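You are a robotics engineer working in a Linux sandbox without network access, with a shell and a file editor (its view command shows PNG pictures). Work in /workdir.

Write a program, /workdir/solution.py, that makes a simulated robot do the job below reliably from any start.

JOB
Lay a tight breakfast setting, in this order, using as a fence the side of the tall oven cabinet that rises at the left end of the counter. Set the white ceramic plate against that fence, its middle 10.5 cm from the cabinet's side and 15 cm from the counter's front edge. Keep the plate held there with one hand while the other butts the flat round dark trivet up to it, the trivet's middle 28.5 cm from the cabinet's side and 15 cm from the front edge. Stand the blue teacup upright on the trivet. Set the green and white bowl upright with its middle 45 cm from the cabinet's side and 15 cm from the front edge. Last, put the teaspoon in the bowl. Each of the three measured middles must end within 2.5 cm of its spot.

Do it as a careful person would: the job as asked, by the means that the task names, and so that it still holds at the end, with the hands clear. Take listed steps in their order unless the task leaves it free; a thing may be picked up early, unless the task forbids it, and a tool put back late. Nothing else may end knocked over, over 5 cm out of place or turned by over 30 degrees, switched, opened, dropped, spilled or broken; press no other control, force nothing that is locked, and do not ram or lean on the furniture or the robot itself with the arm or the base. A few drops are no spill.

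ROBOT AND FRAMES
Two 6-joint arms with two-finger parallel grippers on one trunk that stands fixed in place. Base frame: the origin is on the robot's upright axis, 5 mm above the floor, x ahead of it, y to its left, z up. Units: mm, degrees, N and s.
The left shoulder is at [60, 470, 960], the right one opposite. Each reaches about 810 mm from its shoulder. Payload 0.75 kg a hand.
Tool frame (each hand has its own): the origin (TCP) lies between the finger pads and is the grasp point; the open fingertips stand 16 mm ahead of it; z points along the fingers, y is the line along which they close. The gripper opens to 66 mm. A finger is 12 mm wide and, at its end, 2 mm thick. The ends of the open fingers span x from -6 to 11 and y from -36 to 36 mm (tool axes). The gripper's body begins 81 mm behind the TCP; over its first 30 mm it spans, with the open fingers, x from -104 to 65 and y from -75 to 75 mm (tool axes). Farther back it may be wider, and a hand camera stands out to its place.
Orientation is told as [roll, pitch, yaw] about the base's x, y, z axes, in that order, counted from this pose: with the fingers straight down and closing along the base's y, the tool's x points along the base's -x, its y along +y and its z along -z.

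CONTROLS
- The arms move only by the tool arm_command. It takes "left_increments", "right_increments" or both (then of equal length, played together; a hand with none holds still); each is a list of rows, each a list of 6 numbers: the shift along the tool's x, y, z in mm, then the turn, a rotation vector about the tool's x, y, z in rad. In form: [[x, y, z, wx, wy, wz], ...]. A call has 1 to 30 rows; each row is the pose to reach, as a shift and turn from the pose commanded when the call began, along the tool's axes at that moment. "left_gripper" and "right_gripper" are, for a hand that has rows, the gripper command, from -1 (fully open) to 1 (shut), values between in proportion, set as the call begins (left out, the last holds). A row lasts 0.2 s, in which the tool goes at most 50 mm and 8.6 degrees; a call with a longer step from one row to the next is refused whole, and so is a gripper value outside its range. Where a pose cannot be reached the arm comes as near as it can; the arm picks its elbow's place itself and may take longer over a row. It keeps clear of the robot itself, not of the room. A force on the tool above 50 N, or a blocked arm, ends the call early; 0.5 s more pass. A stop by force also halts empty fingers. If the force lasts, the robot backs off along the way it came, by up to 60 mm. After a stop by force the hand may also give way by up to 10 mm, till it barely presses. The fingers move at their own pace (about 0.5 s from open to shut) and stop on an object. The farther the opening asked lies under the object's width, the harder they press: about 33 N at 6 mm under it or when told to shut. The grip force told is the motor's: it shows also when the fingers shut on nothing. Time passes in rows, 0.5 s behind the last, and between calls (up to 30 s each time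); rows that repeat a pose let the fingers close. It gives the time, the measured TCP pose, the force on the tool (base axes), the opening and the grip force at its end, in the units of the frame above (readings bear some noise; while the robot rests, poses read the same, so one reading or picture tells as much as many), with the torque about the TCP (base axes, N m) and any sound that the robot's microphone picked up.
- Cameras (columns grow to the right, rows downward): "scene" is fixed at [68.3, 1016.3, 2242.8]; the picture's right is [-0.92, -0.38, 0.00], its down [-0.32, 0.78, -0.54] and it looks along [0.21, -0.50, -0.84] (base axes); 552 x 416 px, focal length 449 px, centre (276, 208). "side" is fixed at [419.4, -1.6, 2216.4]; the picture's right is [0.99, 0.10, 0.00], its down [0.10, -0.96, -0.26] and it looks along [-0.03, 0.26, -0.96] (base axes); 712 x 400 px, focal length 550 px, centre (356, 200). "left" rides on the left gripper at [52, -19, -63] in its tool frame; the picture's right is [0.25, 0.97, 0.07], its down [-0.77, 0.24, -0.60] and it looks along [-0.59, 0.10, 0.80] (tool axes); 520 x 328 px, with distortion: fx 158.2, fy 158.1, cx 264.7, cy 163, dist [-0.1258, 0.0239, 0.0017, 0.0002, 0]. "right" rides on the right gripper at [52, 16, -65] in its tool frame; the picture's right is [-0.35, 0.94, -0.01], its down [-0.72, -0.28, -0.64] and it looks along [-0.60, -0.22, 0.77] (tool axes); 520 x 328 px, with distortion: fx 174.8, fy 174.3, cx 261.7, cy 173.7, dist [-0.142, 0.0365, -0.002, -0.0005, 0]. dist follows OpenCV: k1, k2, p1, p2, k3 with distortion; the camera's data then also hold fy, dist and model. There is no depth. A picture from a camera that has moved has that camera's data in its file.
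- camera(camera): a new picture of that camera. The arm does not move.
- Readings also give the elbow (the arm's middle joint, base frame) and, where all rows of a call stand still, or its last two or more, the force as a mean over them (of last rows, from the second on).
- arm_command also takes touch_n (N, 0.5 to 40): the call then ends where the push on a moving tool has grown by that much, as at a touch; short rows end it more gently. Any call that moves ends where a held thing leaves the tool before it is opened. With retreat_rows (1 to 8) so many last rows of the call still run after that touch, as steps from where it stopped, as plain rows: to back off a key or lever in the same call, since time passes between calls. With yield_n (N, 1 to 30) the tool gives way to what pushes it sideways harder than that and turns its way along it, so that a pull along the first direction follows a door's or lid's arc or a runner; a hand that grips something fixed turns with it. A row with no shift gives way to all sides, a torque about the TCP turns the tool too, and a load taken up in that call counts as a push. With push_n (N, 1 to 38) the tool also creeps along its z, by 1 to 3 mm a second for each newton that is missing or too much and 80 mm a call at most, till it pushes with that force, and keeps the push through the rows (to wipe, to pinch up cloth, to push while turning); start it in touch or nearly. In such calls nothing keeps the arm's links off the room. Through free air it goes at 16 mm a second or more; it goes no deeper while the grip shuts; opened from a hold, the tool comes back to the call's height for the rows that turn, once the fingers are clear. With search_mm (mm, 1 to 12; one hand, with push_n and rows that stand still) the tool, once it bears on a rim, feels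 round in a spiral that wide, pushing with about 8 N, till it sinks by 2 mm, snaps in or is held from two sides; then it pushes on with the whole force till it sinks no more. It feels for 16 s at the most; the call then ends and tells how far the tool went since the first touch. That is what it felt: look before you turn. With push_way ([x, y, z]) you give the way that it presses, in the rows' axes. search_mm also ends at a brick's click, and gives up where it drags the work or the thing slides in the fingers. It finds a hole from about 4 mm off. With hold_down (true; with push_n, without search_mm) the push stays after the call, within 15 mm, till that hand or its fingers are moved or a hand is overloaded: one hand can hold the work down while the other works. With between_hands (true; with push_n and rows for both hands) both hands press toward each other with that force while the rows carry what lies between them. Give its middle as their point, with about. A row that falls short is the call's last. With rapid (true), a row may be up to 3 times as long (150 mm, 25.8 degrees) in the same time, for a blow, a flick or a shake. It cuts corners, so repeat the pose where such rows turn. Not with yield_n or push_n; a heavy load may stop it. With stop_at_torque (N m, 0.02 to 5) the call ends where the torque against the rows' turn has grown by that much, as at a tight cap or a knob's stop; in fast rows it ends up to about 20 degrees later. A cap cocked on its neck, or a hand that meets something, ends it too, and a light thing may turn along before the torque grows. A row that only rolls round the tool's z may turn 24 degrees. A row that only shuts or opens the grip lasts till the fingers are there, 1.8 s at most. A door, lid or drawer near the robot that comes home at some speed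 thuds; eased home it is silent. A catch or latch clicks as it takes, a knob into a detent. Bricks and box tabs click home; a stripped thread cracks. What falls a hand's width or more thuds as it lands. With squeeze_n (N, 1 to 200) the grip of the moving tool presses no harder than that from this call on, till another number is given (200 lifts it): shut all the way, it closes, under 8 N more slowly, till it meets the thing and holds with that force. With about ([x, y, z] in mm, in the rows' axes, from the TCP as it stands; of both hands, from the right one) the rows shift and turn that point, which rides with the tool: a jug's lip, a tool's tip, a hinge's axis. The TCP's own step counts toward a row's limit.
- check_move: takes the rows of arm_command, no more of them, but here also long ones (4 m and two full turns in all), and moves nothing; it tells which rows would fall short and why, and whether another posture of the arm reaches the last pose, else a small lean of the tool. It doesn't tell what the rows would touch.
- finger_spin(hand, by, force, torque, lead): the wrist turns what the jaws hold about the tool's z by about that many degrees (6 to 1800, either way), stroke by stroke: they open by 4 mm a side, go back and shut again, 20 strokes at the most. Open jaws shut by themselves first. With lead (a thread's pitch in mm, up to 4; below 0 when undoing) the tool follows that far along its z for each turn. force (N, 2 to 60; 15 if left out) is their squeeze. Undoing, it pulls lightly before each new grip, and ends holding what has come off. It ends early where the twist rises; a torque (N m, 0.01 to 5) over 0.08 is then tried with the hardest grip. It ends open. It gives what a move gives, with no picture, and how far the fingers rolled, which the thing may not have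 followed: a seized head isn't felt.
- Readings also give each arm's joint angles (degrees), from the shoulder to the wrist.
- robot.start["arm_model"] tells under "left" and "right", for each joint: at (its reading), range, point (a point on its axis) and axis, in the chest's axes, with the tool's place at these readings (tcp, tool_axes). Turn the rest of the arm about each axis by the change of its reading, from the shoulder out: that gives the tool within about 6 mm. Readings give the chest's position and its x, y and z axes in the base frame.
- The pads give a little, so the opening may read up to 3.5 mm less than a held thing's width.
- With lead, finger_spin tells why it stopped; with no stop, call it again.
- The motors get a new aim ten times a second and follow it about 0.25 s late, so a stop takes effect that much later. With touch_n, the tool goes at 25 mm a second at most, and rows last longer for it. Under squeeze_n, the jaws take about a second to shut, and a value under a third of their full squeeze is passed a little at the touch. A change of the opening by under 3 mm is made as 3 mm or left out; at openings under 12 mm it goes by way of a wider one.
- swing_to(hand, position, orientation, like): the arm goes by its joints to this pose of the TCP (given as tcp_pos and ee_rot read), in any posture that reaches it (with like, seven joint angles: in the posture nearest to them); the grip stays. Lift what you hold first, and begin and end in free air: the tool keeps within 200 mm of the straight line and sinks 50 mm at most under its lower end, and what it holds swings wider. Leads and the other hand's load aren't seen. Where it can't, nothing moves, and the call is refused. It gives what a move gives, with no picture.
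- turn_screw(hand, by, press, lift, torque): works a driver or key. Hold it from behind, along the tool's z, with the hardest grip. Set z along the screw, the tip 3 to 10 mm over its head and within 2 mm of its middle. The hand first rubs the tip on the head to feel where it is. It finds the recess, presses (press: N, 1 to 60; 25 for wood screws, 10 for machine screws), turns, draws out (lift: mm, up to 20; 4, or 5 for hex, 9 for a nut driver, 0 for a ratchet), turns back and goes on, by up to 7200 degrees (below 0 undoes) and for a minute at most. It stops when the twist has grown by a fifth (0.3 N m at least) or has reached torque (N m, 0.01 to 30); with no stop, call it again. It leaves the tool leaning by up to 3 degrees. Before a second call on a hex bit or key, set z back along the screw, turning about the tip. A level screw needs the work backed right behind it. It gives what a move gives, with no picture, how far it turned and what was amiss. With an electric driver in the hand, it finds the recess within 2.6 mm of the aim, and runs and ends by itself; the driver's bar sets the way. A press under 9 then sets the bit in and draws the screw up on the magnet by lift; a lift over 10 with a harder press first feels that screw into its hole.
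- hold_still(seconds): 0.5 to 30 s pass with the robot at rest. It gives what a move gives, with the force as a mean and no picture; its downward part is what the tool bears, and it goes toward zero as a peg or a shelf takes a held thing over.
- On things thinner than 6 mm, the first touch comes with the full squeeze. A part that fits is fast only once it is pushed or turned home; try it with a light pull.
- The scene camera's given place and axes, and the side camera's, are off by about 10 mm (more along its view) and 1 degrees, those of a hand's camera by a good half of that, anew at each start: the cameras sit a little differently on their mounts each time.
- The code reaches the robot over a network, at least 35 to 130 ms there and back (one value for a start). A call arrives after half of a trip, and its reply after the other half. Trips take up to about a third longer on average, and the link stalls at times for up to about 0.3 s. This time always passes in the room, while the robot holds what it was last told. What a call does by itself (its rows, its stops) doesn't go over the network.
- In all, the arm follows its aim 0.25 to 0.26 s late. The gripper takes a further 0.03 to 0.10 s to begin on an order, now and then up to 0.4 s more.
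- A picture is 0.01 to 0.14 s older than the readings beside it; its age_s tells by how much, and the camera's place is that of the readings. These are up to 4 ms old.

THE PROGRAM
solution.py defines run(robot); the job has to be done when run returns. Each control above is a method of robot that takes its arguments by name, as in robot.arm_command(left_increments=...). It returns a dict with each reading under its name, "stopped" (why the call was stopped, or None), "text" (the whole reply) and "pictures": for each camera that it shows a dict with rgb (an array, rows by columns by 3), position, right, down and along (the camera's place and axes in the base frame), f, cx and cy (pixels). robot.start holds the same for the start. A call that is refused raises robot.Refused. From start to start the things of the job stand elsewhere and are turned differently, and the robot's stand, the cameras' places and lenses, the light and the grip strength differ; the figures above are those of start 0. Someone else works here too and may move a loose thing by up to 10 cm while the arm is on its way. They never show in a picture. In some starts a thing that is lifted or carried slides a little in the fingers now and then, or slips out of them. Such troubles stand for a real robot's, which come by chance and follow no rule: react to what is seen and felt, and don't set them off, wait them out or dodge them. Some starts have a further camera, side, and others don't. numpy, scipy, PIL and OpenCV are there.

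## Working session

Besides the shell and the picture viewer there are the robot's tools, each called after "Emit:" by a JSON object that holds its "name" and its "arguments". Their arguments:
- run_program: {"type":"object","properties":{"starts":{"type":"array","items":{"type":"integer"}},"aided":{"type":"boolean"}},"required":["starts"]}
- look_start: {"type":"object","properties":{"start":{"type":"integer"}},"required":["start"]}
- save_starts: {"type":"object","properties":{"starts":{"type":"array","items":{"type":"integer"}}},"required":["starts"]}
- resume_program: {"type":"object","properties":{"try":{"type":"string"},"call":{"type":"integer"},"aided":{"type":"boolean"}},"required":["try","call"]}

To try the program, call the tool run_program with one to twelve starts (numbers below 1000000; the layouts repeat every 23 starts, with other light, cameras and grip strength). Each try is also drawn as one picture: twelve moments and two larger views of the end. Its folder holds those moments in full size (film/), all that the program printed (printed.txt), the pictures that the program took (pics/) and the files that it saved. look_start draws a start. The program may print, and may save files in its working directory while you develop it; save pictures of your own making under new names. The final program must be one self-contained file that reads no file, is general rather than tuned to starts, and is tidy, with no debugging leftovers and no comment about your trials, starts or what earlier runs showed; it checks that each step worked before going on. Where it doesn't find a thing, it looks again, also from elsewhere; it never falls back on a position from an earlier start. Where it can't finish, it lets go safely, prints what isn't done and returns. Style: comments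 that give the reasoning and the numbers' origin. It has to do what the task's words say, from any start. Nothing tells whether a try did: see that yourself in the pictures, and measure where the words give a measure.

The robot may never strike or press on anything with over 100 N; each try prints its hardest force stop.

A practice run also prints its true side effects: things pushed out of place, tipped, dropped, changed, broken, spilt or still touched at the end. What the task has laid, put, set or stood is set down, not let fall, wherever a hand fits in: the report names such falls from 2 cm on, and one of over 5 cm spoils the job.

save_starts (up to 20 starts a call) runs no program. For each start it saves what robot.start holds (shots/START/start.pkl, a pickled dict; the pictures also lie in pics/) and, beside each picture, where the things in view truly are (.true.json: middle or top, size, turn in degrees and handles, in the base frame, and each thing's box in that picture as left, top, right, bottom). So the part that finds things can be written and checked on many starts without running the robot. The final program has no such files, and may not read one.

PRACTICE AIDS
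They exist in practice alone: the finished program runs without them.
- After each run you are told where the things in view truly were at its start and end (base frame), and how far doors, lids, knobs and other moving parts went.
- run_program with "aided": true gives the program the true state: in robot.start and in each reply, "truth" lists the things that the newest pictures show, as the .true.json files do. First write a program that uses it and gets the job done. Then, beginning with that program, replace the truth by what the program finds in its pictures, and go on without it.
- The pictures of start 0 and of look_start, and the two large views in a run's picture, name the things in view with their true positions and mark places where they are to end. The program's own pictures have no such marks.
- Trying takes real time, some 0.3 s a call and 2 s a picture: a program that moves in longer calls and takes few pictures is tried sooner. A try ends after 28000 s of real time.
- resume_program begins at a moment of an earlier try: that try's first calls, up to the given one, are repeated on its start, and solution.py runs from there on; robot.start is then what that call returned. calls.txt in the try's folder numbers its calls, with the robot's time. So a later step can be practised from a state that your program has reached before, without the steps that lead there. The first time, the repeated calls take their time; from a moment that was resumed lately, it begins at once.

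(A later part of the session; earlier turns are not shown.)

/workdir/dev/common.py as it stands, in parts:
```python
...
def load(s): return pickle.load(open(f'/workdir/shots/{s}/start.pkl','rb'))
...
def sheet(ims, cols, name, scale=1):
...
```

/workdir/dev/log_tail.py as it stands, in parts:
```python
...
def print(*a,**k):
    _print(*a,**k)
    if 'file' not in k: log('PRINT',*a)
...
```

```bash
cd /workdir/dev; cat > t35.py <<'E'
from common import *
ims=[]
for s in(15,3,4):
  D=pickle.load(open(f'../runs/017_start{s}/D.pkl','rb'))
  for arm in('right','left'):
    d=[x for x in D if x['arm']==arm];A=lambda k:np.array([x[k] for x in d])
    lag=A('aim')-A('after');mv=A('after')-A('before');J=A('after')
    print(s,arm,'creep',np.abs(A('later')-J).max(0).round(2),'force max',np.linalg.norm(A('force'),axis=1).max().round(),np.percentile(np.linalg.norm(A('force'),axis=1),[50,90]).round())
    for j in range(3):
        im=np.full((240,260,3),255,np.uint8);cv2.rectangle(im,(0,0),(259,239),(0,0,0))
        for y in range(-3,4): cv2.line(im,(0,120-y*35),(260,120-y*35),(200,200,200) if y else (0,0,0))
        cv2.line(im,(130,0),(130,240),(0,0,0))
        for l,m,x in zip(lag[:,j],mv[:,j],d):
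            cv2.circle(im,(int(130+25*np.arcsinh(m*2)),int(120-35*l)),2,(255,0,0) if x['pace']==32 else (0,160,0) if x['pace']==12 else (0,0,255),-1)
        cv2.putText(im,f'{s}{arm}{j}',(3,14),0,.45,(0,0,0));ims.append(im)
sheet(ims,6,'o.png')
E
python3 t35.py
```

```text
15 right creep [0.1 0.1 0.3] force max 33.0 [17. 25.]
15 left creep [0.1 0.2 0.4] force max 34.0 [23. 31.]
3 right creep [0.1 0.1 0.3] force max 34.0 [18. 28.]
3 left creep [0.1 0.2 0.3] force max 33.0 [22. 28.]
4 right creep [0.1 0.2 0.4] force max 35.0 [20. 28.]
4 left creep [0.1 0.3 0.5] force max 37.0 [23. 33.]
```

View /workdir/dev/o.png

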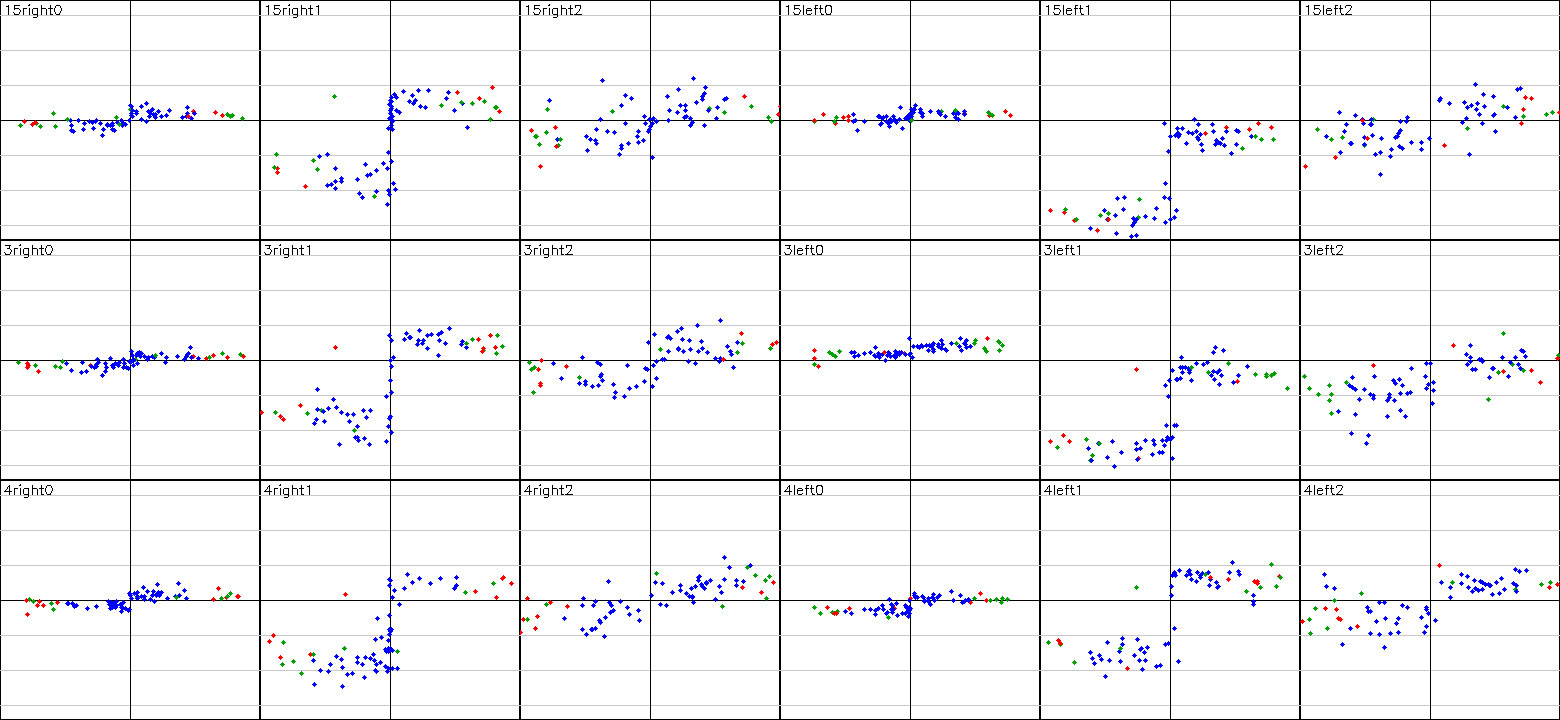

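```bash
cd /workdir/dev; cat > t36.py <<'E'
from common import *
np.set_printoptions(precision=2)
for s in(15,3,4):
  D=pickle.load(open(f'../runs/017_start{s}/D.pkl','rb'))
  for arm in('right','left'):
    d=[x for x in D if x['arm']==arm];A=lambda k:np.array([x[k] for x in d])
    J=A('later');lag=A('aim')-J;mv=J-A('before');Q=A('J')[:,[0,1,3]];R=A('R')
    tilt=np.arccos(-R[:,2,2]);u=np.radians(J[:,1]);f=u+np.radians(J[:,2])
    tau=[0*u,0.5*np.sin(u)+0.35*np.sin(f)+0.1*np.sin(tilt),0.35*np.sin(f)+0.1*np.sin(tilt)]
    o=[];res=np.full(lag.shape,np.nan)
    for j in(1,2):
      for sg in(-1,1):
        m=sg*mv[:,j]>0.15;m&=np.abs(lag[:,j]-np.median(lag[m,j]))<1.5
        X=np.c_[np.ones(m.sum()),tau[j][m]];c=np.linalg.lstsq(X,lag[m,j],rcond=None)[0];res[m,j]=lag[m,j]-X@c
        o.append(f'j{j}{sg:+} {c} sd {lag[m,j].std():.2f}>{res[m,j].std():.2f}')
    m=~np.isnan(res[:,1:]).any(1)
    print(s,arm,*o,'corr',np.corrcoef(res[m,1],res[m,2])[0,1].round(2),'IK-J',(J-Q).mean(0),(J-Q).std(0))
    if s==3 and arm=='right':
        for x,l,v in list(zip(d,lag,mv))[:28]: print(x['kind'],x['pace'],x['later'],'mv',v,'lag',l,'exp',x['exp'],(x['R']-x['G'])[:3,3].round(1),x['force'])
E
python3 t36.py
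```

```text
15 right j1-1 [ 0.87 -4.09] sd 0.36>0.16 j1+1 [ 1.85 -2.11] sd 0.25>0.18 j2-1 [ 1.15 -3.77] sd 0.46>0.45 j2+1 [ 2.11 -4.5 ] sd 0.33>0.32 corr -0.7 IK-J [ -0.    11.21 -11.19] [0.04 0.04 0.07]
15 left j1-1 [-0.04 -3.84] sd 0.28>0.19 j1+1 [ 0.72 -1.64] sd 0.20>0.18 j2-1 [ 1.23 -4.28] sd 0.39>0.38 j2+1 [-2.62  7.1 ] sd 0.40>0.39 corr -0.79 IK-J [-102.17   11.19  -11.16] [9.82 0.05 0.1 ]
3 right j1-1 [ 0.36 -3.63] sd 0.37>0.17 j1+1 [ 1.21 -1.17] sd 0.20>0.16 j2-1 [ 2.28 -6.88] sd 0.32>0.29 j2+1 [ 2.28 -4.86] sd 0.31>0.30 corr -0.72 IK-J [  0.    11.2  -11.19] [0.03 0.04 0.05]
big 12 [49.68 35.26 52.37] mv [ 0.1  -0.96  0.22] lag [ 0.02 -2.    0.29] exp [-0.12 -1.91  0.45] [ 0.5 -1.8 -1.6] [15.5, 16.4, 4.3]
25 9 [50.53 40.61 40.26] mv [  0.85   5.35 -12.11] lag [0.16 0.26 0.06] exp [-0.12  0.55 -0.75] [ 2.7 -1.   1.8] [-17.6, -21.4, -12.5]
8 9 [50.57 38.74 44.47] mv [ 0.04 -1.87  4.21] lag [-0.03 -2.41  1.1 ] exp [-0.12 -1.91  0.45] [ 0.9 -0.1 -0.8] [19.5, 22.1, 10.1]
4 5 [50.7  37.94 46.08] mv [ 0.13 -0.8   1.62] lag [ 0.13 -2.3   0.98] exp [-0.12 -1.91  0.45] [ 1.7 -1.2 -0.6] [19.1, 23.4, 8.5]
big 32 [57.83 20.34 79.4 ] mv [  7.13 -17.6   33.31] lag [ 0.13 -1.69  0.41] exp [-0.12 -1.91  0.45] [ 0.8 -2.3  1. ] [12.2, 17.2, 3.8]
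25 9 [56.14 23.12 78.73] mv [-1.7   2.78 -0.66] lag [-0.33  0.84 -1.01] exp [-0.17  0.55 -0.75] [-1.2 -1.3  1. ] [-10.1, -13.4, -4.5]
8 9 [56.16 21.92 79.92] mv [ 0.03 -1.2   1.19] lag [ 0.23 -1.75  0.55] exp [-0.12 -1.91  0.45] [ 2.4 -1.9  1.8] [11.5, 15.6, 1.1]
4 9 [56.39 21.32 79.98] mv [ 0.22 -0.6   0.05] lag [ 0.09 -1.59  0.41] exp [-0.12 -1.91  0.45] [ 1.  -1.6  2.2] [11.1, 16.9, -0.2]
big 12 [51.36 14.56 88.08] mv [-5.02 -6.75  8.1 ] lag [-0.15 -1.52  0.26] exp [-0.17 -1.91  0.45] [-1.9 -1.4  0.8] [10.2, 15.5, 3.0]
25 9 [48.19 13.94 85.55] mv [-3.17 -0.62 -2.53] lag [-0.03 -1.46 -0.67] exp [-0.17 -1.91 -0.75] [0. 0. 5.] [-1.2, 0.7, -9.7]
8 5 [47.96 15.73 83.63] mv [-0.24  1.79 -1.92] lag [-0.17  0.56 -0.73] exp [-0.17  0.55 -0.75] [0.4 0.7 0.9] [-11.8, -11.3, -6.7]
4 9 [47.94 16.16 82.71] mv [-0.01  0.44 -0.92] lag [-0.06  0.64 -0.94] exp [-0.12  0.55 -0.75] [0.5 0.2 0.7] [-11.8, -12.3, -7.0]
big 12 [36.79 12.38 92.64] mv [-11.16  -3.79   9.93] lag [-0.09 -1.45  0.46] exp [-0.17 -1.91  0.45] [-2.  -0.8  2.6] [13.9, 11.5, 3.1]
25 5 [39.61  9.49 94.68] mv [ 2.82 -2.89  2.04] lag [ 0.34 -1.38  0.33] exp [-0.12 -1.91  0.45] [ 1.3 -2.8  3.9] [14.3, 9.2, 0.1]
8 9 [38.78  9.53 95.4 ] mv [-0.83  0.04  0.72] lag [-0.07  0.56  0.34] exp [-0.17  0.1   0.45] [-0.5 -1.3  2.8] [1.3, 2.3, 7.5]
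4 5 [39.35 10.   95.53] mv [0.56 0.47 0.13] lag [ 0.07  0.64 -0.04] exp [-0.12  0.55  0.16] [ 0.6 -1.9 -0.5] [-1.7, -2.9, 3.1]
big 12 [49.62 32.59 66.74] mv [ 10.27  22.59 -28.79] lag [ 0.2   0.38 -0.27] exp [-0.12  0.55 -0.75] [ 3.  -1.8  0.6] [-12.1, -16.2, -4.7]
25 5 [52.07 29.14 70.97] mv [ 2.45 -3.45  4.24] lag [ 0.15 -1.75  0.05] exp [-0.12 -1.91  0.45] [ 0.9 -3.2 -1.9] [14.3, 18.0, 2.7]
8 5 [51.73 29.14 69.15] mv [-0.34  0.   -1.82] lag [-0.12 -1.6  -0.45] exp [-0.17 -1.64 -0.75] [-0.1  0.2  1.7] [-3.0, -1.6, -9.7]
4 9 [51.95 29.15 69.04] mv [ 0.23  0.01 -0.11] lag [ 0.2  -0.59 -0.61] exp [-0.12 -0.84 -0.65] [ 1.7 -2.3  2.4] [-5.0, -7.6, -6.8]
big 12 [48.27 34.49 48.73] mv [ -3.68   5.34 -20.31] lag [-0.03  0.4  -0.63] exp [-0.17  0.55 -0.75] [ 1.8  0.  -0.1] [-16.4, -18.6, -11.7]
25 9 [50.89 33.51 48.25] mv [ 2.62 -0.98 -0.48] lag [ 0.15 -2.15 -0.17] exp [-0.12 -1.91 -0.65] [ 2.5 -0.6  0.2] [1.1, -0.9, -10.1]
8 9 [50.51 33.45 46.15] mv [-0.39 -0.06 -2.1 ] lag [-0.16 -1.07 -0.01] exp [-0.17 -1.32 -0.75] [0.5 0.1 6.7] [-7.9, -8.0, -11.0]
4 5 [50.16 34.21 46.4 ] mv [-0.35  0.77  0.25] lag [-0.22  0.35  0.76] exp [-0.17  0.55  0.45] [-0.2 -0.3 -0.2] [0.6, 1.1, 5.3]
big 32 [53.33 14.26 86.14] mv [  3.17 -19.95  39.73] lag [ 0.1  -1.63  0.47] exp [-0.12 -1.91  0.45] [ 0.5 -2.6  1.3] [12.5, 15.0, 4.1]
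25 5 [56.22 15.31 88.6 ] mv [2.89 1.05 2.46] lag [0.02 0.69 0.17] exp [-0.12  0.55  0.45] [ 1.  -2.6 -1. ] [2.3, 1.4, 6.7]
8 9 [56.64 15.96 89.02] mv [0.42 0.65 0.43] lag [0.07 0.46 0.66] exp [-0.12  0.55  0.45] [ 1.7 -2.3 -1.1] [2.2, 1.7, 8.1]
4 5 [57.17 16.   89.48] mv [0.53 0.04 0.46] lag [ 0.11 -0.93  0.62] exp [-0.12 -0.56  0.45] [ 1.9 -1.  -3. ] [7.0, 10.2, 3.0]
3 left j1-1 [-0.47 -3.  ] sd 0.23>0.15 j1+1 [ 0.12 -0.65] sd 0.26>0.26 j2-1 [-4.98  9.92] sd 0.48>0.45 j2+1 [ 0.8  -2.24] sd 0.31>0.31 corr -0.81 IK-J [-108.13   11.2   -11.17] [11.51  0.05  0.08]
4 right j1-1 [ 0.94 -4.12] sd 0.39>0.15 j1+1 [ 1.64 -1.83] sd 0.23>0.17 j2-1 [ 0.56 -2.29] sd 0.36>0.36 j2+1 [ 1.18 -2.06] sd 0.28>0.28 corr -0.69 IK-J [ -0.    11.2  -11.17] [0.04 0.04 0.06]
4 left j1-1 [ 0.68 -3.31] sd 0.29>0.16 j1+1 [ 2.29 -2.49] sd 0.26>0.20 j2-1 [-0.05 -0.89] sd 0.46>0.46 j2+1 [0.26 0.46] sd 0.20>0.20 corr -0.82 IK-J [-96.71  11.2  -11.18] [10.29  0.05  0.08]
```

```bash
cd /workdir/dev; cat > t37.py <<'E'
from common import *
np.set_printoptions(precision=2)
rows=[]
for s in(15,3,4):
  for x in pickle.load(open(f'../runs/017_start{s}/D.pkl','rb')):
    J=x['after'];w=np.radians(J[0]);f=np.array(x['force'])
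    rows.append((J[2],s,x['arm'][0],J[1].round(),(J-x['before'])[1:],(x['aim']-J)[1:],round(f[0]*np.cos(w)+f[1]*np.sin(w)),round(f[2])))
for r in sorted(rows,key=lambda r:r[0])[:45]: print(round(r[0]),*r[1:])
E
python3 t37.py
```

```text
20 4 l 56.0 [  6.91 -16.74] [-0.12  0.72] -33 -12
21 15 l 51.0 [  6.43 -15.42] [-0.46 -0.46] -29 -12
21 15 l 51.0 [ 0.53 -0.93] [-0.38 -0.5 ] 9 9
21 4 l 56.0 [  7.16 -15.44] [-0.05  0.39] -33 -12
22 15 l 51.0 [-0.12  1.15] [-0.1  -0.98] -27 -11
25 3 l 50.0 [ 1.48 -3.11] [ 0.36 -2.38] -30 -13
25 15 l 56.0 [ 0.7  -0.83] [-0.56 -0.46] -27 -6
26 15 l 55.0 [ 0.35 -0.53] [-0.66 -0.04] -30 -9
26 15 l 55.0 [ 3.49 -2.66] [-0.69 -0.13] -26 -5
26 4 l 51.0 [ 1.63 -1.87] [ 0.35 -0.07] -31 -11
27 15 l 53.0 [ 1.47 -2.56] [-0.7   0.01] -27 -8
27 3 r 48.0 [ 1.71 -3.71] [0.13 0.07] -27 -11
27 15 l 46.0 [ 0.8  -3.56] [-0.71 -0.1 ] -28 -13
28 4 l 52.0 [-3.25  7.5 ] [-2.18  0.87] 36 8
28 3 l 49.0 [ 2.08 -2.9 ] [ 0.28 -2.16] -29 -11
28 15 l 52.0 [ 0.83 -0.51] [-0.88  0.07] -29 -8
28 4 l 50.0 [  7.04 -11.45] [0.13 0.34] -30 -12
28 4 l 51.0 [0.17 1.84] [-1.76  0.52] 35 9
29 15 l 51.0 [ 2.4  -8.92] [-0.34 -0.93] -30 -9
29 15 l 51.0 [ 0.16 -0.  ] [-0.37 -0.53] -10 0
29 15 l 50.0 [ 2.87 -9.5 ] [-0.96  0.2 ] -21 -7
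29 15 l 51.0 [ 14.34 -36.29] [-0.2  -1.32] -29 -9
29 4 r 49.0 [0.16 0.13] [-1.48  0.75] 26 9
29 15 r 47.0 [  5.63 -13.96] [-0.2   0.57] -28 -12
29 4 l 50.0 [ 1.56 -2.64] [ 0.49 -0.32] -31 -12
30 4 r 51.0 [ 0.19 -1.21] [-0.13 -0.08] -24 -9
30 15 l 51.0 [ 1.86 -2.56] [-0.66 -0.12] -29 -10
30 3 l 53.0 [ 27.07 -38.29] [-0.82 -0.47] -31 -10
30 15 r 45.0 [-0.02 -1.6 ] [-2.03  1.12] -8 -10
31 15 l 45.0 [-1.01  3.3 ] [-2.82  0.17] 32 10
31 3 r 46.0 [ 10.62 -30.93] [ 0.26 -0.09] -31 -14
31 4 r 51.0 [  5.21 -15.55] [ 0.21 -0.13] -30 -9
31 3 r 47.0 [0.84 0.25] [0.47 0.  ] -10 1
31 3 l 47.0 [ 1.39 -5.71] [ 0.23 -2.11] -29 -12
31 4 l 51.0 [-1.75  3.01] [-1.77  0.15] 35 8
31 15 l 45.0 [-2.86 -3.44] [-2.68 -0.73] 5 -6
31 15 l 48.0 [  8.66 -10.76] [-0.09 -1.08] -28 -11
32 15 l 47.0 [ 0.2  -0.78] [-0.42 -0.75] -27 -11
32 15 r 45.0 [ 0.1  -0.71] [-1.98  0.4 ] 32 10
32 15 l 49.0 [-0.87  3.13] [-3.3   0.67] 33 8
32 4 l 48.0 [ 0.85 -0.81] [ 0.77 -0.92] -28 -10
32 15 l 50.0 [1.59 1.26] [-0.58  0.41] 6 8
32 15 l 47.0 [ 2.16 -4.96] [-0.72  0.12] -28 -10
33 15 r 45.0 [ 0.02 -3.2 ] [ 0.09 -0.47] -22 -10
33 4 r 51.0 [-0.3   3.47] [-2.01  0.03] 34 7
```

```bash
cd /workdir/dev; cat > t38.py <<'E'
from common import *
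def ev(K,slope,wid,he=0.36):
  out=[]
  for s in(15,3,4):
    D=pickle.load(open(f'../runs/017_start{s}/D.pkl','rb'))
    for arm in('right','left'):
      sag=np.array([0,-.7,0.]);n=0
      for x in D:
        if x['arm']!=arm: continue
        J=x['after'];mv=J-x['before'];lag=x['aim']-J
        if (np.abs(mv[1:])<0.15).any(): continue
        L=0.5*np.sin(np.radians(J[1]))+0.35*np.sin(np.radians(J[1]+J[2]))
        e=lag-(sag+[0,slope*(L-.55),0]+np.sign(mv)*[.15,1.07+wid*(L-.55),he])
        if abs(e[1])>1.8: continue
        n+=1
        if n>3: out.append((e[1]+.55*e[2])*12)
        sag+=np.array(K)@e
  return np.percentile(np.abs(out),[50,90,99])
for K in([[.5,0,0],[0,.7,.2],[0,0,.3]],np.eye(3)*.5,np.eye(3)*.3,np.eye(3)*.7):
    print(ev(K,-2.7,1),ev(K,-2.2,1),ev(K,-2.7,0),ev(K,0,0),ev(K,-2.7,1,.45),ev(K,-2.7,1,.3))
E
python3 t38.py
```

```text
[1.  3.2 5.5] [1.1 3.  5.5] [1.3 3.4 6.2] [1.4 4.1 8.2] [1.  2.9 5.8] [1.2 3.5 5.5]
[1.  3.  5.4] [1.  2.8 5.6] [1.3 3.3 6.1] [1.4 4.1 7.9] [1.  2.8 5.9] [1.2 3.3 5.5]
[1.1 2.9 5.6] [1.  2.7 5.8] [1.3 3.2 5.9] [1.4 4.2 7.2] [1.  2.8 5.9] [1.3 3.2 5.6]
[1.  3.2 5.6] [1.1 3.1 5.6] [1.3 3.5 6.2] [1.5 4.1 8.2] [1.  2.9 5.8] [1.2 3.6 5.5]
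```

```bash
cd /workdir/dev && wc -l p[0-9]_*.py log_tail.py && cat p0_head.py p3_arm.py
```

```text
   80 p0_head.py
  313 p1_view.py
  216 p2_find.py
  142 p3_arm.py
   80 p4_plan.py
  243 p5_scene.py
  317 p6_job.py
   62 log_tail.py
 1453 total
import itertools
from dataclasses import dataclass, replace

import cv2
import numpy as np
from scipy import ndimage
from scipy.optimize import least_squares
from scipy.spatial.transform import Rotation

DEBUG = {}
UP = np.array([0.0, 0.0, 1.0])
FINGERS_DOWN = np.diag([-1.0, 1.0, -1.0])  # tool axes at roll = pitch = yaw = 0


class Setback(Exception):
    """An attempt went wrong, but another may succeed."""


class Trouble(Exception):
    """The job can't be finished."""


def unit(v):
    return np.asarray(v, float) / np.linalg.norm(v)


def heading(degrees):
    return np.array([np.cos(np.radians(degrees)), np.sin(np.radians(degrees)), 0.0])


def azimuth(v):
    return float(np.degrees(np.arctan2(v[1], v[0])))


def turn(axis, degrees):
    return Rotation.from_rotvec(unit(axis) * np.radians(degrees)).as_matrix()


def flat(v):
    return np.array([v[0], v[1], 0.0])


def apart(a, b):
    return float(np.hypot(a[0] - b[0], a[1] - b[1]))


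def pose(position, axes):
    matrix = np.eye(4)
    matrix[:3, :3], matrix[:3, 3] = axes, position
    return matrix


def shifted(matrix, by):
    return pose(matrix[:3, 3] + by, matrix[:3, :3])


def nudged(matrix, step):
    """The pose shifted by step[:3] (mm) and turned on the spot by step[3:] (degrees)."""
    spin = Rotation.from_rotvec(np.radians(step[3:])).as_matrix()
    return pose(matrix[:3, 3] + step[:3], spin @ matrix[:3, :3])


def difference(a, b):
    """The step that nudges pose b onto pose a."""
    spin = Rotation.from_matrix(a[:3, :3] @ b[:3, :3].T).as_rotvec()
    return np.r_[a[:3, 3] - b[:3, 3], np.degrees(spin)]


def apply(matrix, points):
    return np.asarray(points) @ matrix[:3, :3].T + matrix[:3, 3]


def blur(image, sigma):
    return cv2.GaussianBlur(image, (0, 0), sigma)


def disc(radius):
    return cv2.getStructuringElement(cv2.MORPH_ELLIPSE, (2 * int(radius) + 1,) * 2)


UPPER_ARM, FOREARM, HAND = 305.9, 300.0, 199.8  # link lengths, from the arm's model
WIDE_OPEN = 66.0
# Friction and gravity leave waist, shoulder and elbow this many degrees behind their aim,
# when turning backward (first row) and forward (second row).
JOINT_LAG = np.array([[-0.2, -1.8, -0.9], [0.2, 0.75, 0.7]])


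def attitude(toward, tilt, roll=0.0):
    """Tool axes with the fingers leaning by tilt toward an azimuth, and rolled about themselves."""
    return Rotation.from_euler("ZYZ", [toward, -tilt, roll], degrees=True).as_matrix() @ FINGERS_DOWN


def backed_off(tool, by):
    return shifted(tool, -by * tool[:3, 2])


class Arm:
    """One arm. Goals are true poses over the counter; readings are off from them by self.error."""

    def __init__(self, robot, name):
        self.robot, self.name = robot, name
        self.side = 1 if name == "left" else -1
        self.shoulder = np.array([60.0, 470.0 * self.side, 960.0])
        self.error = np.zeros(6)
        self.mount_error = None
        self.lag = JOINT_LAG.copy()
        self.stops = 0
        self.take(robot.start)
        self.aim = self.read  # the commanded pose, from which a call's rows are counted

    def take(self, reply):
        axes = Rotation.from_euler("xyz", reply[self.name + "_ee_rot"], degrees=True).as_matrix()
        self.read = pose(reply[self.name + "_tcp_pos"], axes @ FINGERS_DOWN)
        self.opening = reply[self.name + "_opening"]

    @property
    def tool(self):
        return nudged(self.read, self.error)

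    def joints(self, read):
        """Waist, upper arm (from upright) and elbow bend in degrees; a bend of 0 is out of reach."""
        wrist = backed_off(read, HAND)[:3, 3] - self.shoulder
        far = np.linalg.norm(wrist)
        at_shoulder = np.arccos(np.clip((UPPER_ARM ** 2 + far ** 2 - FOREARM ** 2) / (2 * UPPER_ARM * far), -1, 1))
        bend = np.arccos(np.clip((far ** 2 - UPPER_ARM ** 2 - FOREARM ** 2) / (2 * UPPER_ARM * FOREARM), -1, 1))
        return np.degrees([np.arctan2(wrist[1], wrist[0]), np.arccos(wrist[2] / far) - at_shoulder, bend])

    def forearm(self, joints):
        """The forearm's pose: its origin is the elbow, and its z runs to the wrist."""
        waist, upper, bend = joints
        above, below = Rotation.from_euler("ZY", [[waist, upper], [waist, upper + bend]], degrees=True).as_matrix()
        return pose(self.shoulder + UPPER_ARM * above[:, 2], below)

    def split(self, read):
        """A pose as position, lean and yaw, the yaw within the half turn that the wrist has each way."""
        axis = np.cross(-UP, read[:3, 2])
        lean = axis / max(np.linalg.norm(axis), 1e-9) * np.arccos(np.clip(-read[2, 2], -1, 1))
        yaw = azimuth(-Rotation.from_rotvec(-lean).apply(read[:3, 0]))
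        waist = self.joints(read)[0]
        return np.r_[read[:3, 3], np.degrees(lean), waist + (yaw - waist + 180) % 360 - 180]

    def path(self, begin, end, pace):
        """Poses along a straight line, easing in and out, at most pace mm and 6.5 degrees apart."""
        begin = self.split(begin)
        change = self.split(end) - begin
        count = int(1.5 * max(np.linalg.norm(change[:3]) / pace, np.linalg.norm(change[3:]) / 6.5)) + 3
        shares = np.arange(1, count + 1) / count
        for share in shares * shares * (3 - 2 * shares):
            step = begin + share * change
            yield share, nudged(pose(step[:3], attitude(step[6], 0)), np.r_[0, 0, 0, step[3:6]])

    def leading(self, read, lag):
        """The aim that the joints follow to this pose, if they lag by so much."""
        joints = self.joints(read)
        return self.forearm(joints + lag) @ np.linalg.inv(self.forearm(joints)) @ read

    def stroke(self, goal, pace, start=None):
        """Move straight to the goal, aiming ahead by the joints' lag; gives that lag at the end.

        A hand that presses on something gives its last goal as start, so that the push stays on.
        """
        begin = self.read if start is None else nudged(start, -self.error)
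        joints = self.joints(begin)
        lag = np.clip(self.joints(self.aim) - joints, *self.lag)
        excess, aims = difference(self.aim, self.leading(begin, lag)), []
        for share, step in self.path(begin, nudged(goal, -self.error), pace):
            before, joints = joints, self.joints(step)
            lag = np.clip(lag + np.clip(3 * (joints - before), -0.9, 0.9), *self.lag)
            aims.append(nudged(self.leading(step, lag), (1 - share) * excess))
        for first in range(0, len(aims), 30):
            self.command(aims[first:first + 30])
        return lag

    def move(self, goal, pace=32.0):
        """A stroke through free air, which shows how far each joint really lags."""
        expected = self.stroke(goal, pace)
        lag = self.joints(self.aim) - self.joints(self.read)
        if np.abs(lag).max() > 5:  # no friction does that: the robot has set its aim anew
            self.aim = self.leading(self.read, expected)
        else:
            self.lag += 0.8 * np.isclose(self.lag, expected) * (lag - self.lag)
            self.lag = np.array([np.minimum(self.lag[0], lag), np.maximum(self.lag[1], lag)])

    def settle(self, goal, pace=32.0):
        for _ in range(3):
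            self.move(goal, pace)
            if np.linalg.norm(difference(goal, self.tool)[:3]) < 3:
                break

    def press(self, goal, pace, start=None):
        """A stroke that may meet resistance: what the soft joints leave undone is asked for once more."""
        self.stroke(goal, pace, start)
        missing = difference(goal, self.tool)[:3]
        if np.linalg.norm(missing) > 4:
            self.stroke(shifted(goal, missing.clip([-10, -10, -6], 10)), 4, goal)

    def reaches(self, tool, bend=22):
        return self.joints(nudged(tool, -self.error))[2] > bend

    def eased(self, tool):
        """The pose, leaned outward about its TCP as far as it takes to reach it."""
        axis = np.cross(flat(tool[:3, 3] - self.shoulder), UP)
        for _ in range(40):
            if not self.reaches(tool):
                tool = nudged(tool, np.r_[unit(np.cross(axis, UP)), unit(axis)])
        return tool

    def grip(self, opening, squeeze=200):
        self.command([self.aim], squeeze_n=squeeze, **{self.name + "_gripper": 1 - 2 * opening / WIDE_OPEN})

    def command(self, aims, **options):
        steps = [np.linalg.inv(self.aim) @ aim for aim in aims]
        rows = [np.round(np.r_[step[:3, 3], Rotation.from_matrix(step[:3, :3]).as_rotvec()], 5).tolist()
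                for step in steps]
        reply = self.robot.arm_command(**{self.name + "_increments": rows}, **options)
        self.take(reply)
        self.aim = self.read if reply["stopped"] else aims[-1]
        if reply["stopped"]:
            self.stops += 1  # an arm that keeps meeting things has a wrong idea of the room
            raise (Setback if self.stops < 3 else Trouble)(f"the {self.name} arm's move was stopped")
```

```bash
cd /workdir/dev && cat p6_job.py
```

```text
# The job's measures: from the cabinet's side and from the front edge.
SPOTS = {"plate": (105, 150), "trivet": (285, 150), "bowl": (450, 150)}
# These measures leave 5 mm between the plate's rim and the trivet, which is closed up.
BUTTED = SPOTS["trivet"][0] - SPOTS["plate"][0] - 4
# How near its target a thing must be seen, in the job's order. Of the 25 mm that the job allows,
# the rest is left to errors of measurement; cup and spoon need only be well on and in.
NEAR_ENOUGH = {"plate": 11, "trivet": 11, "cup": 25, "bowl": 14, "spoon": 50}
# The openings with which the fingers go round each thing, and free it again.
OPENINGS = {"plate": 26, "trivet": WIDE_OPEN, "cup": 32, "bowl": 36, "spoon": 30}


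def on_fingertips(place, axes):
    """The tool pose that stands the fingertips' lower corner on a place."""
    return pose(place - 16 * axes[:, 2] + 6 * abs(axes[2, 0]) * UP, axes)


def lead_of(trivet):
    """How far the trivet's middle lies ahead of two open, 12 mm wide fingertips that touch its edge."""
    return np.sqrt(trivet.radius ** 2 - (WIDE_OPEN / 2) ** 2) + 5


def carried(tool, origin, target, spin):
    """Where the tool ends if what it holds goes from origin to target, turned by the matrix spin."""
    return pose(target + spin @ (tool[:3, 3] - origin), spin @ tool[:3, :3])


class Job:
    def __init__(self, robot):
        self.left, self.right = self.arms = Arm(robot, "left"), Arm(robot, "right")
        self.scene = Scene(robot, self.arms)
        self.things = self.scene.things
        self.engaged = {}  # for each hand that is down at a thing, that thing's name
        self.holder = None  # the hand that is holding the plate against the fence
        self.shortfalls = set()

    def free_arms(self):
        return [arm for arm in self.arms if arm not in self.engaged and arm.mount_error is not None]

    def target(self, name):
        counter, things = self.scene.counter, self.things
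        if name == "plate":
            return counter.at(things["plate"].radius, SPOTS["plate"][1])
        if name == "trivet":
            return things["plate"].place + BUTTED * unit(counter.at(*SPOTS["trivet"]) - things["plate"].place)
        if name == "cup":
            return things["trivet"].place + things["trivet"].height * UP
        return counter.at(*SPOTS["bowl"]) if name == "bowl" else things["bowl"].place

    def undone(self):
        """The things from the first one on that was not last seen in its place."""
        return list(itertools.dropwhile(
            lambda name: name in self.things and apart(self.things[name].place, self.target(name)) < NEAR_ENOUGH[name],
            NEAR_ENOUGH))

    def see(self, name, near, arm):
        return self.scene.seek(name, near, self.free_arms(), self.scene.look(arm))

    def close_in(self, name, plan):
        """Bring a hand up to a thing, looking on the way; gives the plan's (arm, start, end)."""
        thing = self.things.get(name) or self.scene.seek(name, None, self.free_arms())
        hovering = None
        for _ in range(4):
            choice = plan(thing)
            if choice is None:
                self.scene.seek(name, thing.place, self.free_arms())
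                raise Setback(f"no hand can get at the {name}")
            arm, start, end = choice
            hover, planned = arm.eased(backed_off(start, 90)), thing
            if arm is hovering and np.linalg.norm(difference(hover, arm.tool)) < 30:
                break
            self.scene.bring(arm, hover, self.free_arms())
            thing, hovering = self.see(name, thing.place, arm), arm
        if thing.lies_like(planned):
            arm.grip(OPENINGS[name])
            arm.settle(arm.eased(backed_off(start, 45)))
            thing = self.scene.find(name, self.scene.look(arm), thing.place)
        if thing is None or not thing.lies_like(planned):
            raise Setback(f"the {name} is no longer seen where it was")
        self.engaged[arm] = name
        return arm, shifted(start, thing.place - planned.place), end

    def take_hold(self, arm, tool):
        if self.engaged[arm] == "spoon":  # pinched off the counter, where an open finger may hold the hand up
            arm.stroke(shifted(tool, (arm.opening / 2 * abs(tool[2, 1]) - 2) * UP), 9)
            arm.grip(14)
            tool = shifted(tool, -3 * UP)
        arm.press(tool, 9)
        arm.grip(0, squeeze=32)
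        self.check_hold(arm)

    def check_hold(self, arm):
        if not 0.8 < arm.opening < 20:
            raise Setback(f"the {self.engaged[arm]} is not between the fingers")

    def let_go(self, arm):
        """Open and draw back: along the fingers from under the plate's rim, else more upward."""
        name = self.engaged.pop(arm)
        self.holder = None if arm is self.holder else self.holder
        arm.grip(OPENINGS[name])
        arm.move(arm.eased(shifted(backed_off(arm.tool, 30), 18 * UP * (name != "plate"))), 12)
        arm.move(arm.eased(backed_off(arm.tool, 70)))
        arm.grip(WIDE_OPEN)

    def plan_plate(self, plate):
        """Pinch the front rim, one finger under it: that leaves the plate's right side free."""
        starts, slide = [], self.target("plate") - plate.place
        for aside, tilt, roll in itertools.product((0, 15, -15, 30), (45, 40), (-90, 90)):
            toward = azimuth(self.scene.counter.back) + aside
            rim = plate.place - plate.radius * heading(toward) + (plate.height - 2) * UP
            starts.append((abs(aside) / 3 + 45 - tilt, backed_off(pose(rim, attitude(toward, tilt, roll)), 5)))
        return self.scene.planner("plate").choose([self.left], starts, lambda tool: [(0, shifted(tool, slide))])

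    def set_plate(self):
        """Slide the plate up to the fence, and keep hold of it there."""
        arm, held, _ = self.close_in("plate", self.plan_plate)
        self.take_hold(arm, held)
        plate = self.things["plate"]
        for gap, pace in ((20, 14), (-4, 5)):  # stop short, measure, then press lightly on the fence
            place = self.scene.counter.at(plate.radius + gap, SPOTS["plate"][1])
            start, held = held, shifted(held, place - plate.place)
            arm.stroke(held, pace, start)
            self.check_hold(arm)
            plate = self.see("plate", place, arm)
        self.holder = arm

    def plan_trivet(self, trivet):
        """Push its edge with both open fingertips, between which it can't stray.

        If there is no room behind it, a short push at an angle comes first.
        """
        planner, butted = self.scene.planner("trivet"), self.target("trivet")
        detours = [trivet.place + 50 * heading(azimuth(butted - trivet.place) + angle) for angle in (40, -40, 75, -75)]

        def pushing(place, gap, roll):
            for aside, tilt in itertools.product((0, 9, -9, 18, -18), range(-25, 56, 5)):
                toward = azimuth(goal - trivet.place) + aside
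                tips = place - (lead_of(trivet) + gap) * heading(toward)
                yield abs(aside) / 4 + abs(tilt) / 5, on_fingertips(tips, attitude(toward, tilt, roll))

        def ends(start):
            unrolled = start[:3, 1] @ np.cross(UP, goal - trivet.place) > 0
            return pushing(goal, 0, 0 if unrolled else 180)

        for goal in [butted] + [place for place in detours if planner.has_room(place)]:
            starts = [*pushing(trivet.place, 9, 0), *pushing(trivet.place, 9, 180)]
            choice = planner.choose(self.free_arms(), starts, ends)
            if choice or goal is butted and not planner.choose(self.free_arms(), pushing(goal, 0, 0), ends):
                return choice
        return None

    def push_trivet(self):
        arm, start, end = self.close_in("trivet", self.plan_trivet)
        way = unit(np.cross(end[:3, 1], UP))
        way *= np.sign(way @ (end[:3, 3] - start[:3, 3]))
        goal = self.scene.on_counter(apply(end, 16 * UP) + lead_of(self.things["trivet"]) * way)
        # The edge is only 10 mm high, and fingers that drag jam: feel for the counter, then keep just over it.
        arm.stroke(shifted(start, -2 * UP), 9)
        rise = (np.clip(arm.tool[2, 3] - start[2, 3], -1, 5) + 2) * UP
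        start, end = shifted(start, rise), shifted(end, rise - 20 * way)
        count = int(apart(start[:3, 3], end[:3, 3]) / 50) + 1  # each stroke makes good what the last one strayed
        for share in np.arange(count + 1) / count:
            arm.move(nudged(start, share * difference(end, start)), 12)
        # Stop short and measure, for the trivet would slide on under the plate's rim.
        rest = goal - self.see("trivet", goal - 20 * way, arm).place
        if np.linalg.norm(rest - 20 * way) > 20:
            raise Setback("the trivet has not come along with the fingers")
        arm.settle(shifted(arm.tool, rest + (end[2, 3] - arm.tool[2, 3]) * UP), 5)
        arm.stroke(arm.eased(shifted(arm.tool, 12 * (UP - way))), 10)
        self.let_go(arm)
        views = self.scene.look(arm)
        self.scene.seek("trivet", goal, self.free_arms(), views)
        self.scene.recheck("plate", views)

    def butt_trivet(self):
        """Push the trivet with the free hand; only if that can't reach is the plate let go first."""
        trivet = self.things.get("trivet") or self.scene.seek("trivet", None, self.free_arms())
        if self.holder and self.plan_trivet(trivet) is None:
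            self.shortfalls.add("holding the plate while the trivet was butted up to it: "
                                "only the hand that held the plate can reach there")
            self.let_go(self.holder)
        self.push_trivet()

    def plan_vessel(self, name, thing):
        """Pinch the wall, one finger inside. The hand leans as the wall does, and may tip along it.

        If no hand reaches both the thing and its target, the plan ends on a free place between.
        """
        wall = {"cup": 6, "bowl": 20}[name]  # degrees from upright
        planner, target, starts = self.scene.planner(name), self.target(name), []
        for around, tip, more in itertools.product(range(0, 360, 10), range(-60, 61, 5), (0, 12)):
            out = heading(around)
            if (thing.handle is None or out @ thing.handle < 0.6) and (abs(tip) > 30 or not more):
                rim = thing.place + (thing.radius - 2 - abs(tip) / 15) * out + thing.height * UP
                for roll in (90, -90):
                    axes = attitude(around + 180, wall + more, roll) @ turn([0, 1, 0], tip)
                    starts.append(((tip / 13) ** 2 + 2 * more, backed_off(pose(rim, axes), -5)))
        stops = [(0, target)] + [(100 + apart(place, target) / 5, place) for place in planner.free_places()
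                                 if apart(place, target) < 220 and apart(place, thing.place) > 60]

        def ends(tool):
            for (dislike, place), yaw in itertools.product(stops, range(-90, 91, 15)):
                yield dislike + abs(yaw) / 10, carried(tool, thing.place, place, turn(UP, yaw))

        return planner.choose(self.free_arms(), starts, ends)

    def plan_spoon(self, spoon):
        """Pinch the handle; lay the head on the bowl's floor and the handle on its rim.

        A far spoon takes a leaning grip, which may not fit into the bowl. Then the plan ends on
        the counter instead, near enough for an upright grip.
        """
        bowl, planner, starts = self.things["bowl"], self.scene.planner("spoon"), []
        for toward, tilt, side, along in itertools.product(range(0, 360, 20), range(0, 56, 5), (1, -1), (8, 28)):
            z = attitude(toward, tilt)[:, 2]
            y = side * unit(np.cross(z, spoon.handle))
            if (tilt or not toward) and abs(y[2]) < 0.6:
                # Where one fingertip is higher, it could pass over the handle: the lower one shall sweep it in.
                tips = spoon.place + along * spoon.handle + 8 * y[2] * flat(y)
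                tool = on_fingertips(tips, np.column_stack([np.cross(y, z), y, z]))
                starts.append((tilt / 4 + 40 * abs(y[2]) + 100 * y[2] ** 2 + along / 4, tool))
        head = spoon.place - spoon.radius * spoon.handle + 8 * UP
        stops = [place for place in planner.free_places()
                 if apart(place, bowl.place) < 260 and apart(place, spoon.place) > 60]

        def ends(tool):
            for yaw, slope, roll in itertools.product(range(-180, 180, 15), (32, 26), (0, 20, -20)):
                out = turn(UP, yaw) @ spoon.handle
                spin = turn(np.cross(out, UP), slope) @ turn(out, roll) @ turn(UP, yaw)
                rim = bowl.place + (bowl.radius - 2) * out + (bowl.height + 9) * UP
                chord = 2 * (bowl.radius - 4) * np.cos(np.radians(slope))
                dislike = abs(yaw) / 30 + (32 - slope) / 2 + abs(roll) / 2
                yield dislike, carried(tool, head, rim - chord * spin @ spoon.handle, spin)
            for place in stops:
                yield 60 + self.scene.counter.measure(place)[1] / 10, shifted(tool, place - spoon.place)

        return planner.choose(self.free_arms(), starts, ends)

    def carry(self, name):
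        """Pick up the cup, the bowl or the spoon, and set it down where the plan ends."""
        plan = self.plan_spoon if name == "spoon" else lambda thing: self.plan_vessel(name, thing)
        arm, start, end = self.close_in(name, plan)
        self.take_hold(arm, start)
        # It goes no higher than it must, so that it can't fall far: just over what it is bound for.
        base = {"cup": "trivet", "spoon": "bowl"}.get(name) if end[2, 3] > start[2, 3] + 1 else None
        lift = {None: 16, "trivet": 24, "bowl": self.things["bowl"].height + 45}[base]
        over_start, over_end = (arm.eased(shifted(tool, (start[2, 3] + lift - tool[2, 3]) * UP)) for tool in (start, end))
        arm.settle(over_start, 12)
        self.check_hold(arm)
        arm.settle(over_end, 20)
        if base:
            planned = self.things[base]
            self.scene.recheck(base, self.scene.look(arm))
            if self.things[base] is not planned:
                arm.settle(over_start, 20)
                end = start
        self.check_hold(arm)
        arm.press(shifted(end, -3 * UP), 9)
        self.let_go(arm)
        self.see(name, apply(end @ np.linalg.inv(start), self.things[name].place), arm)

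    def inspect(self):
        """Look at the whole setting once more."""
        views = self.scene.look_at(self.target("trivet"), self.free_arms())
        for name in NEAR_ENOUGH:
            if not self.scene.recheck(name, views):
                views = self.scene.look_at(self.scene.on_counter(self.things[name].place), self.free_arms())
                if not self.scene.recheck(name, views):
                    self.shortfalls.add(f"making sure at the end that the {name} is still in its place")

    def recover(self):
        """Take off any hand that a setback left at a thing, and see where that thing is now."""
        for arm, name in list(self.engaged.items()):
            if arm is not self.holder:
                near = self.scene.on_counter(arm.tool[:3, 3])
                self.let_go(arm)
                self.see(name, near, arm)

    def step(self, name):
        if self.holder and name != "trivet":
            self.let_go(self.holder)
        if name == "plate":
            self.set_plate()
        elif name == "trivet":
            self.butt_trivet()
        else:
            self.carry(name)

    def work(self):
        """Always take the first step whose thing isn't seen in its place."""
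        self.scene.survey()
        for _ in range(18):  # five steps, and a dozen to spare for detours and setbacks
            try:
                self.recover()
                if not self.undone():
                    self.inspect()
                if not self.undone():
                    return
                self.step(self.undone()[0])
            except Setback as setback:
                print(f"Setback: {setback}.")

    def stand_clear(self):
        for arm in (self.right, self.left):
            if arm in self.engaged:
                self.let_go(arm)
            self.scene.park(arm)


def run(robot):
    job = Job(robot)
    for part in (job.work, job.stand_clear):
        try:
            part()
        except (Setback, Trouble, robot.Refused) as problem:
            print(f"Giving up: {problem}.")
    missing = sorted(job.shortfalls) + [f"putting the {name} in its place" for name in job.undone()]
    print("Not done: " + "; ".join(missing) + "." if missing else "The setting is laid.")
```

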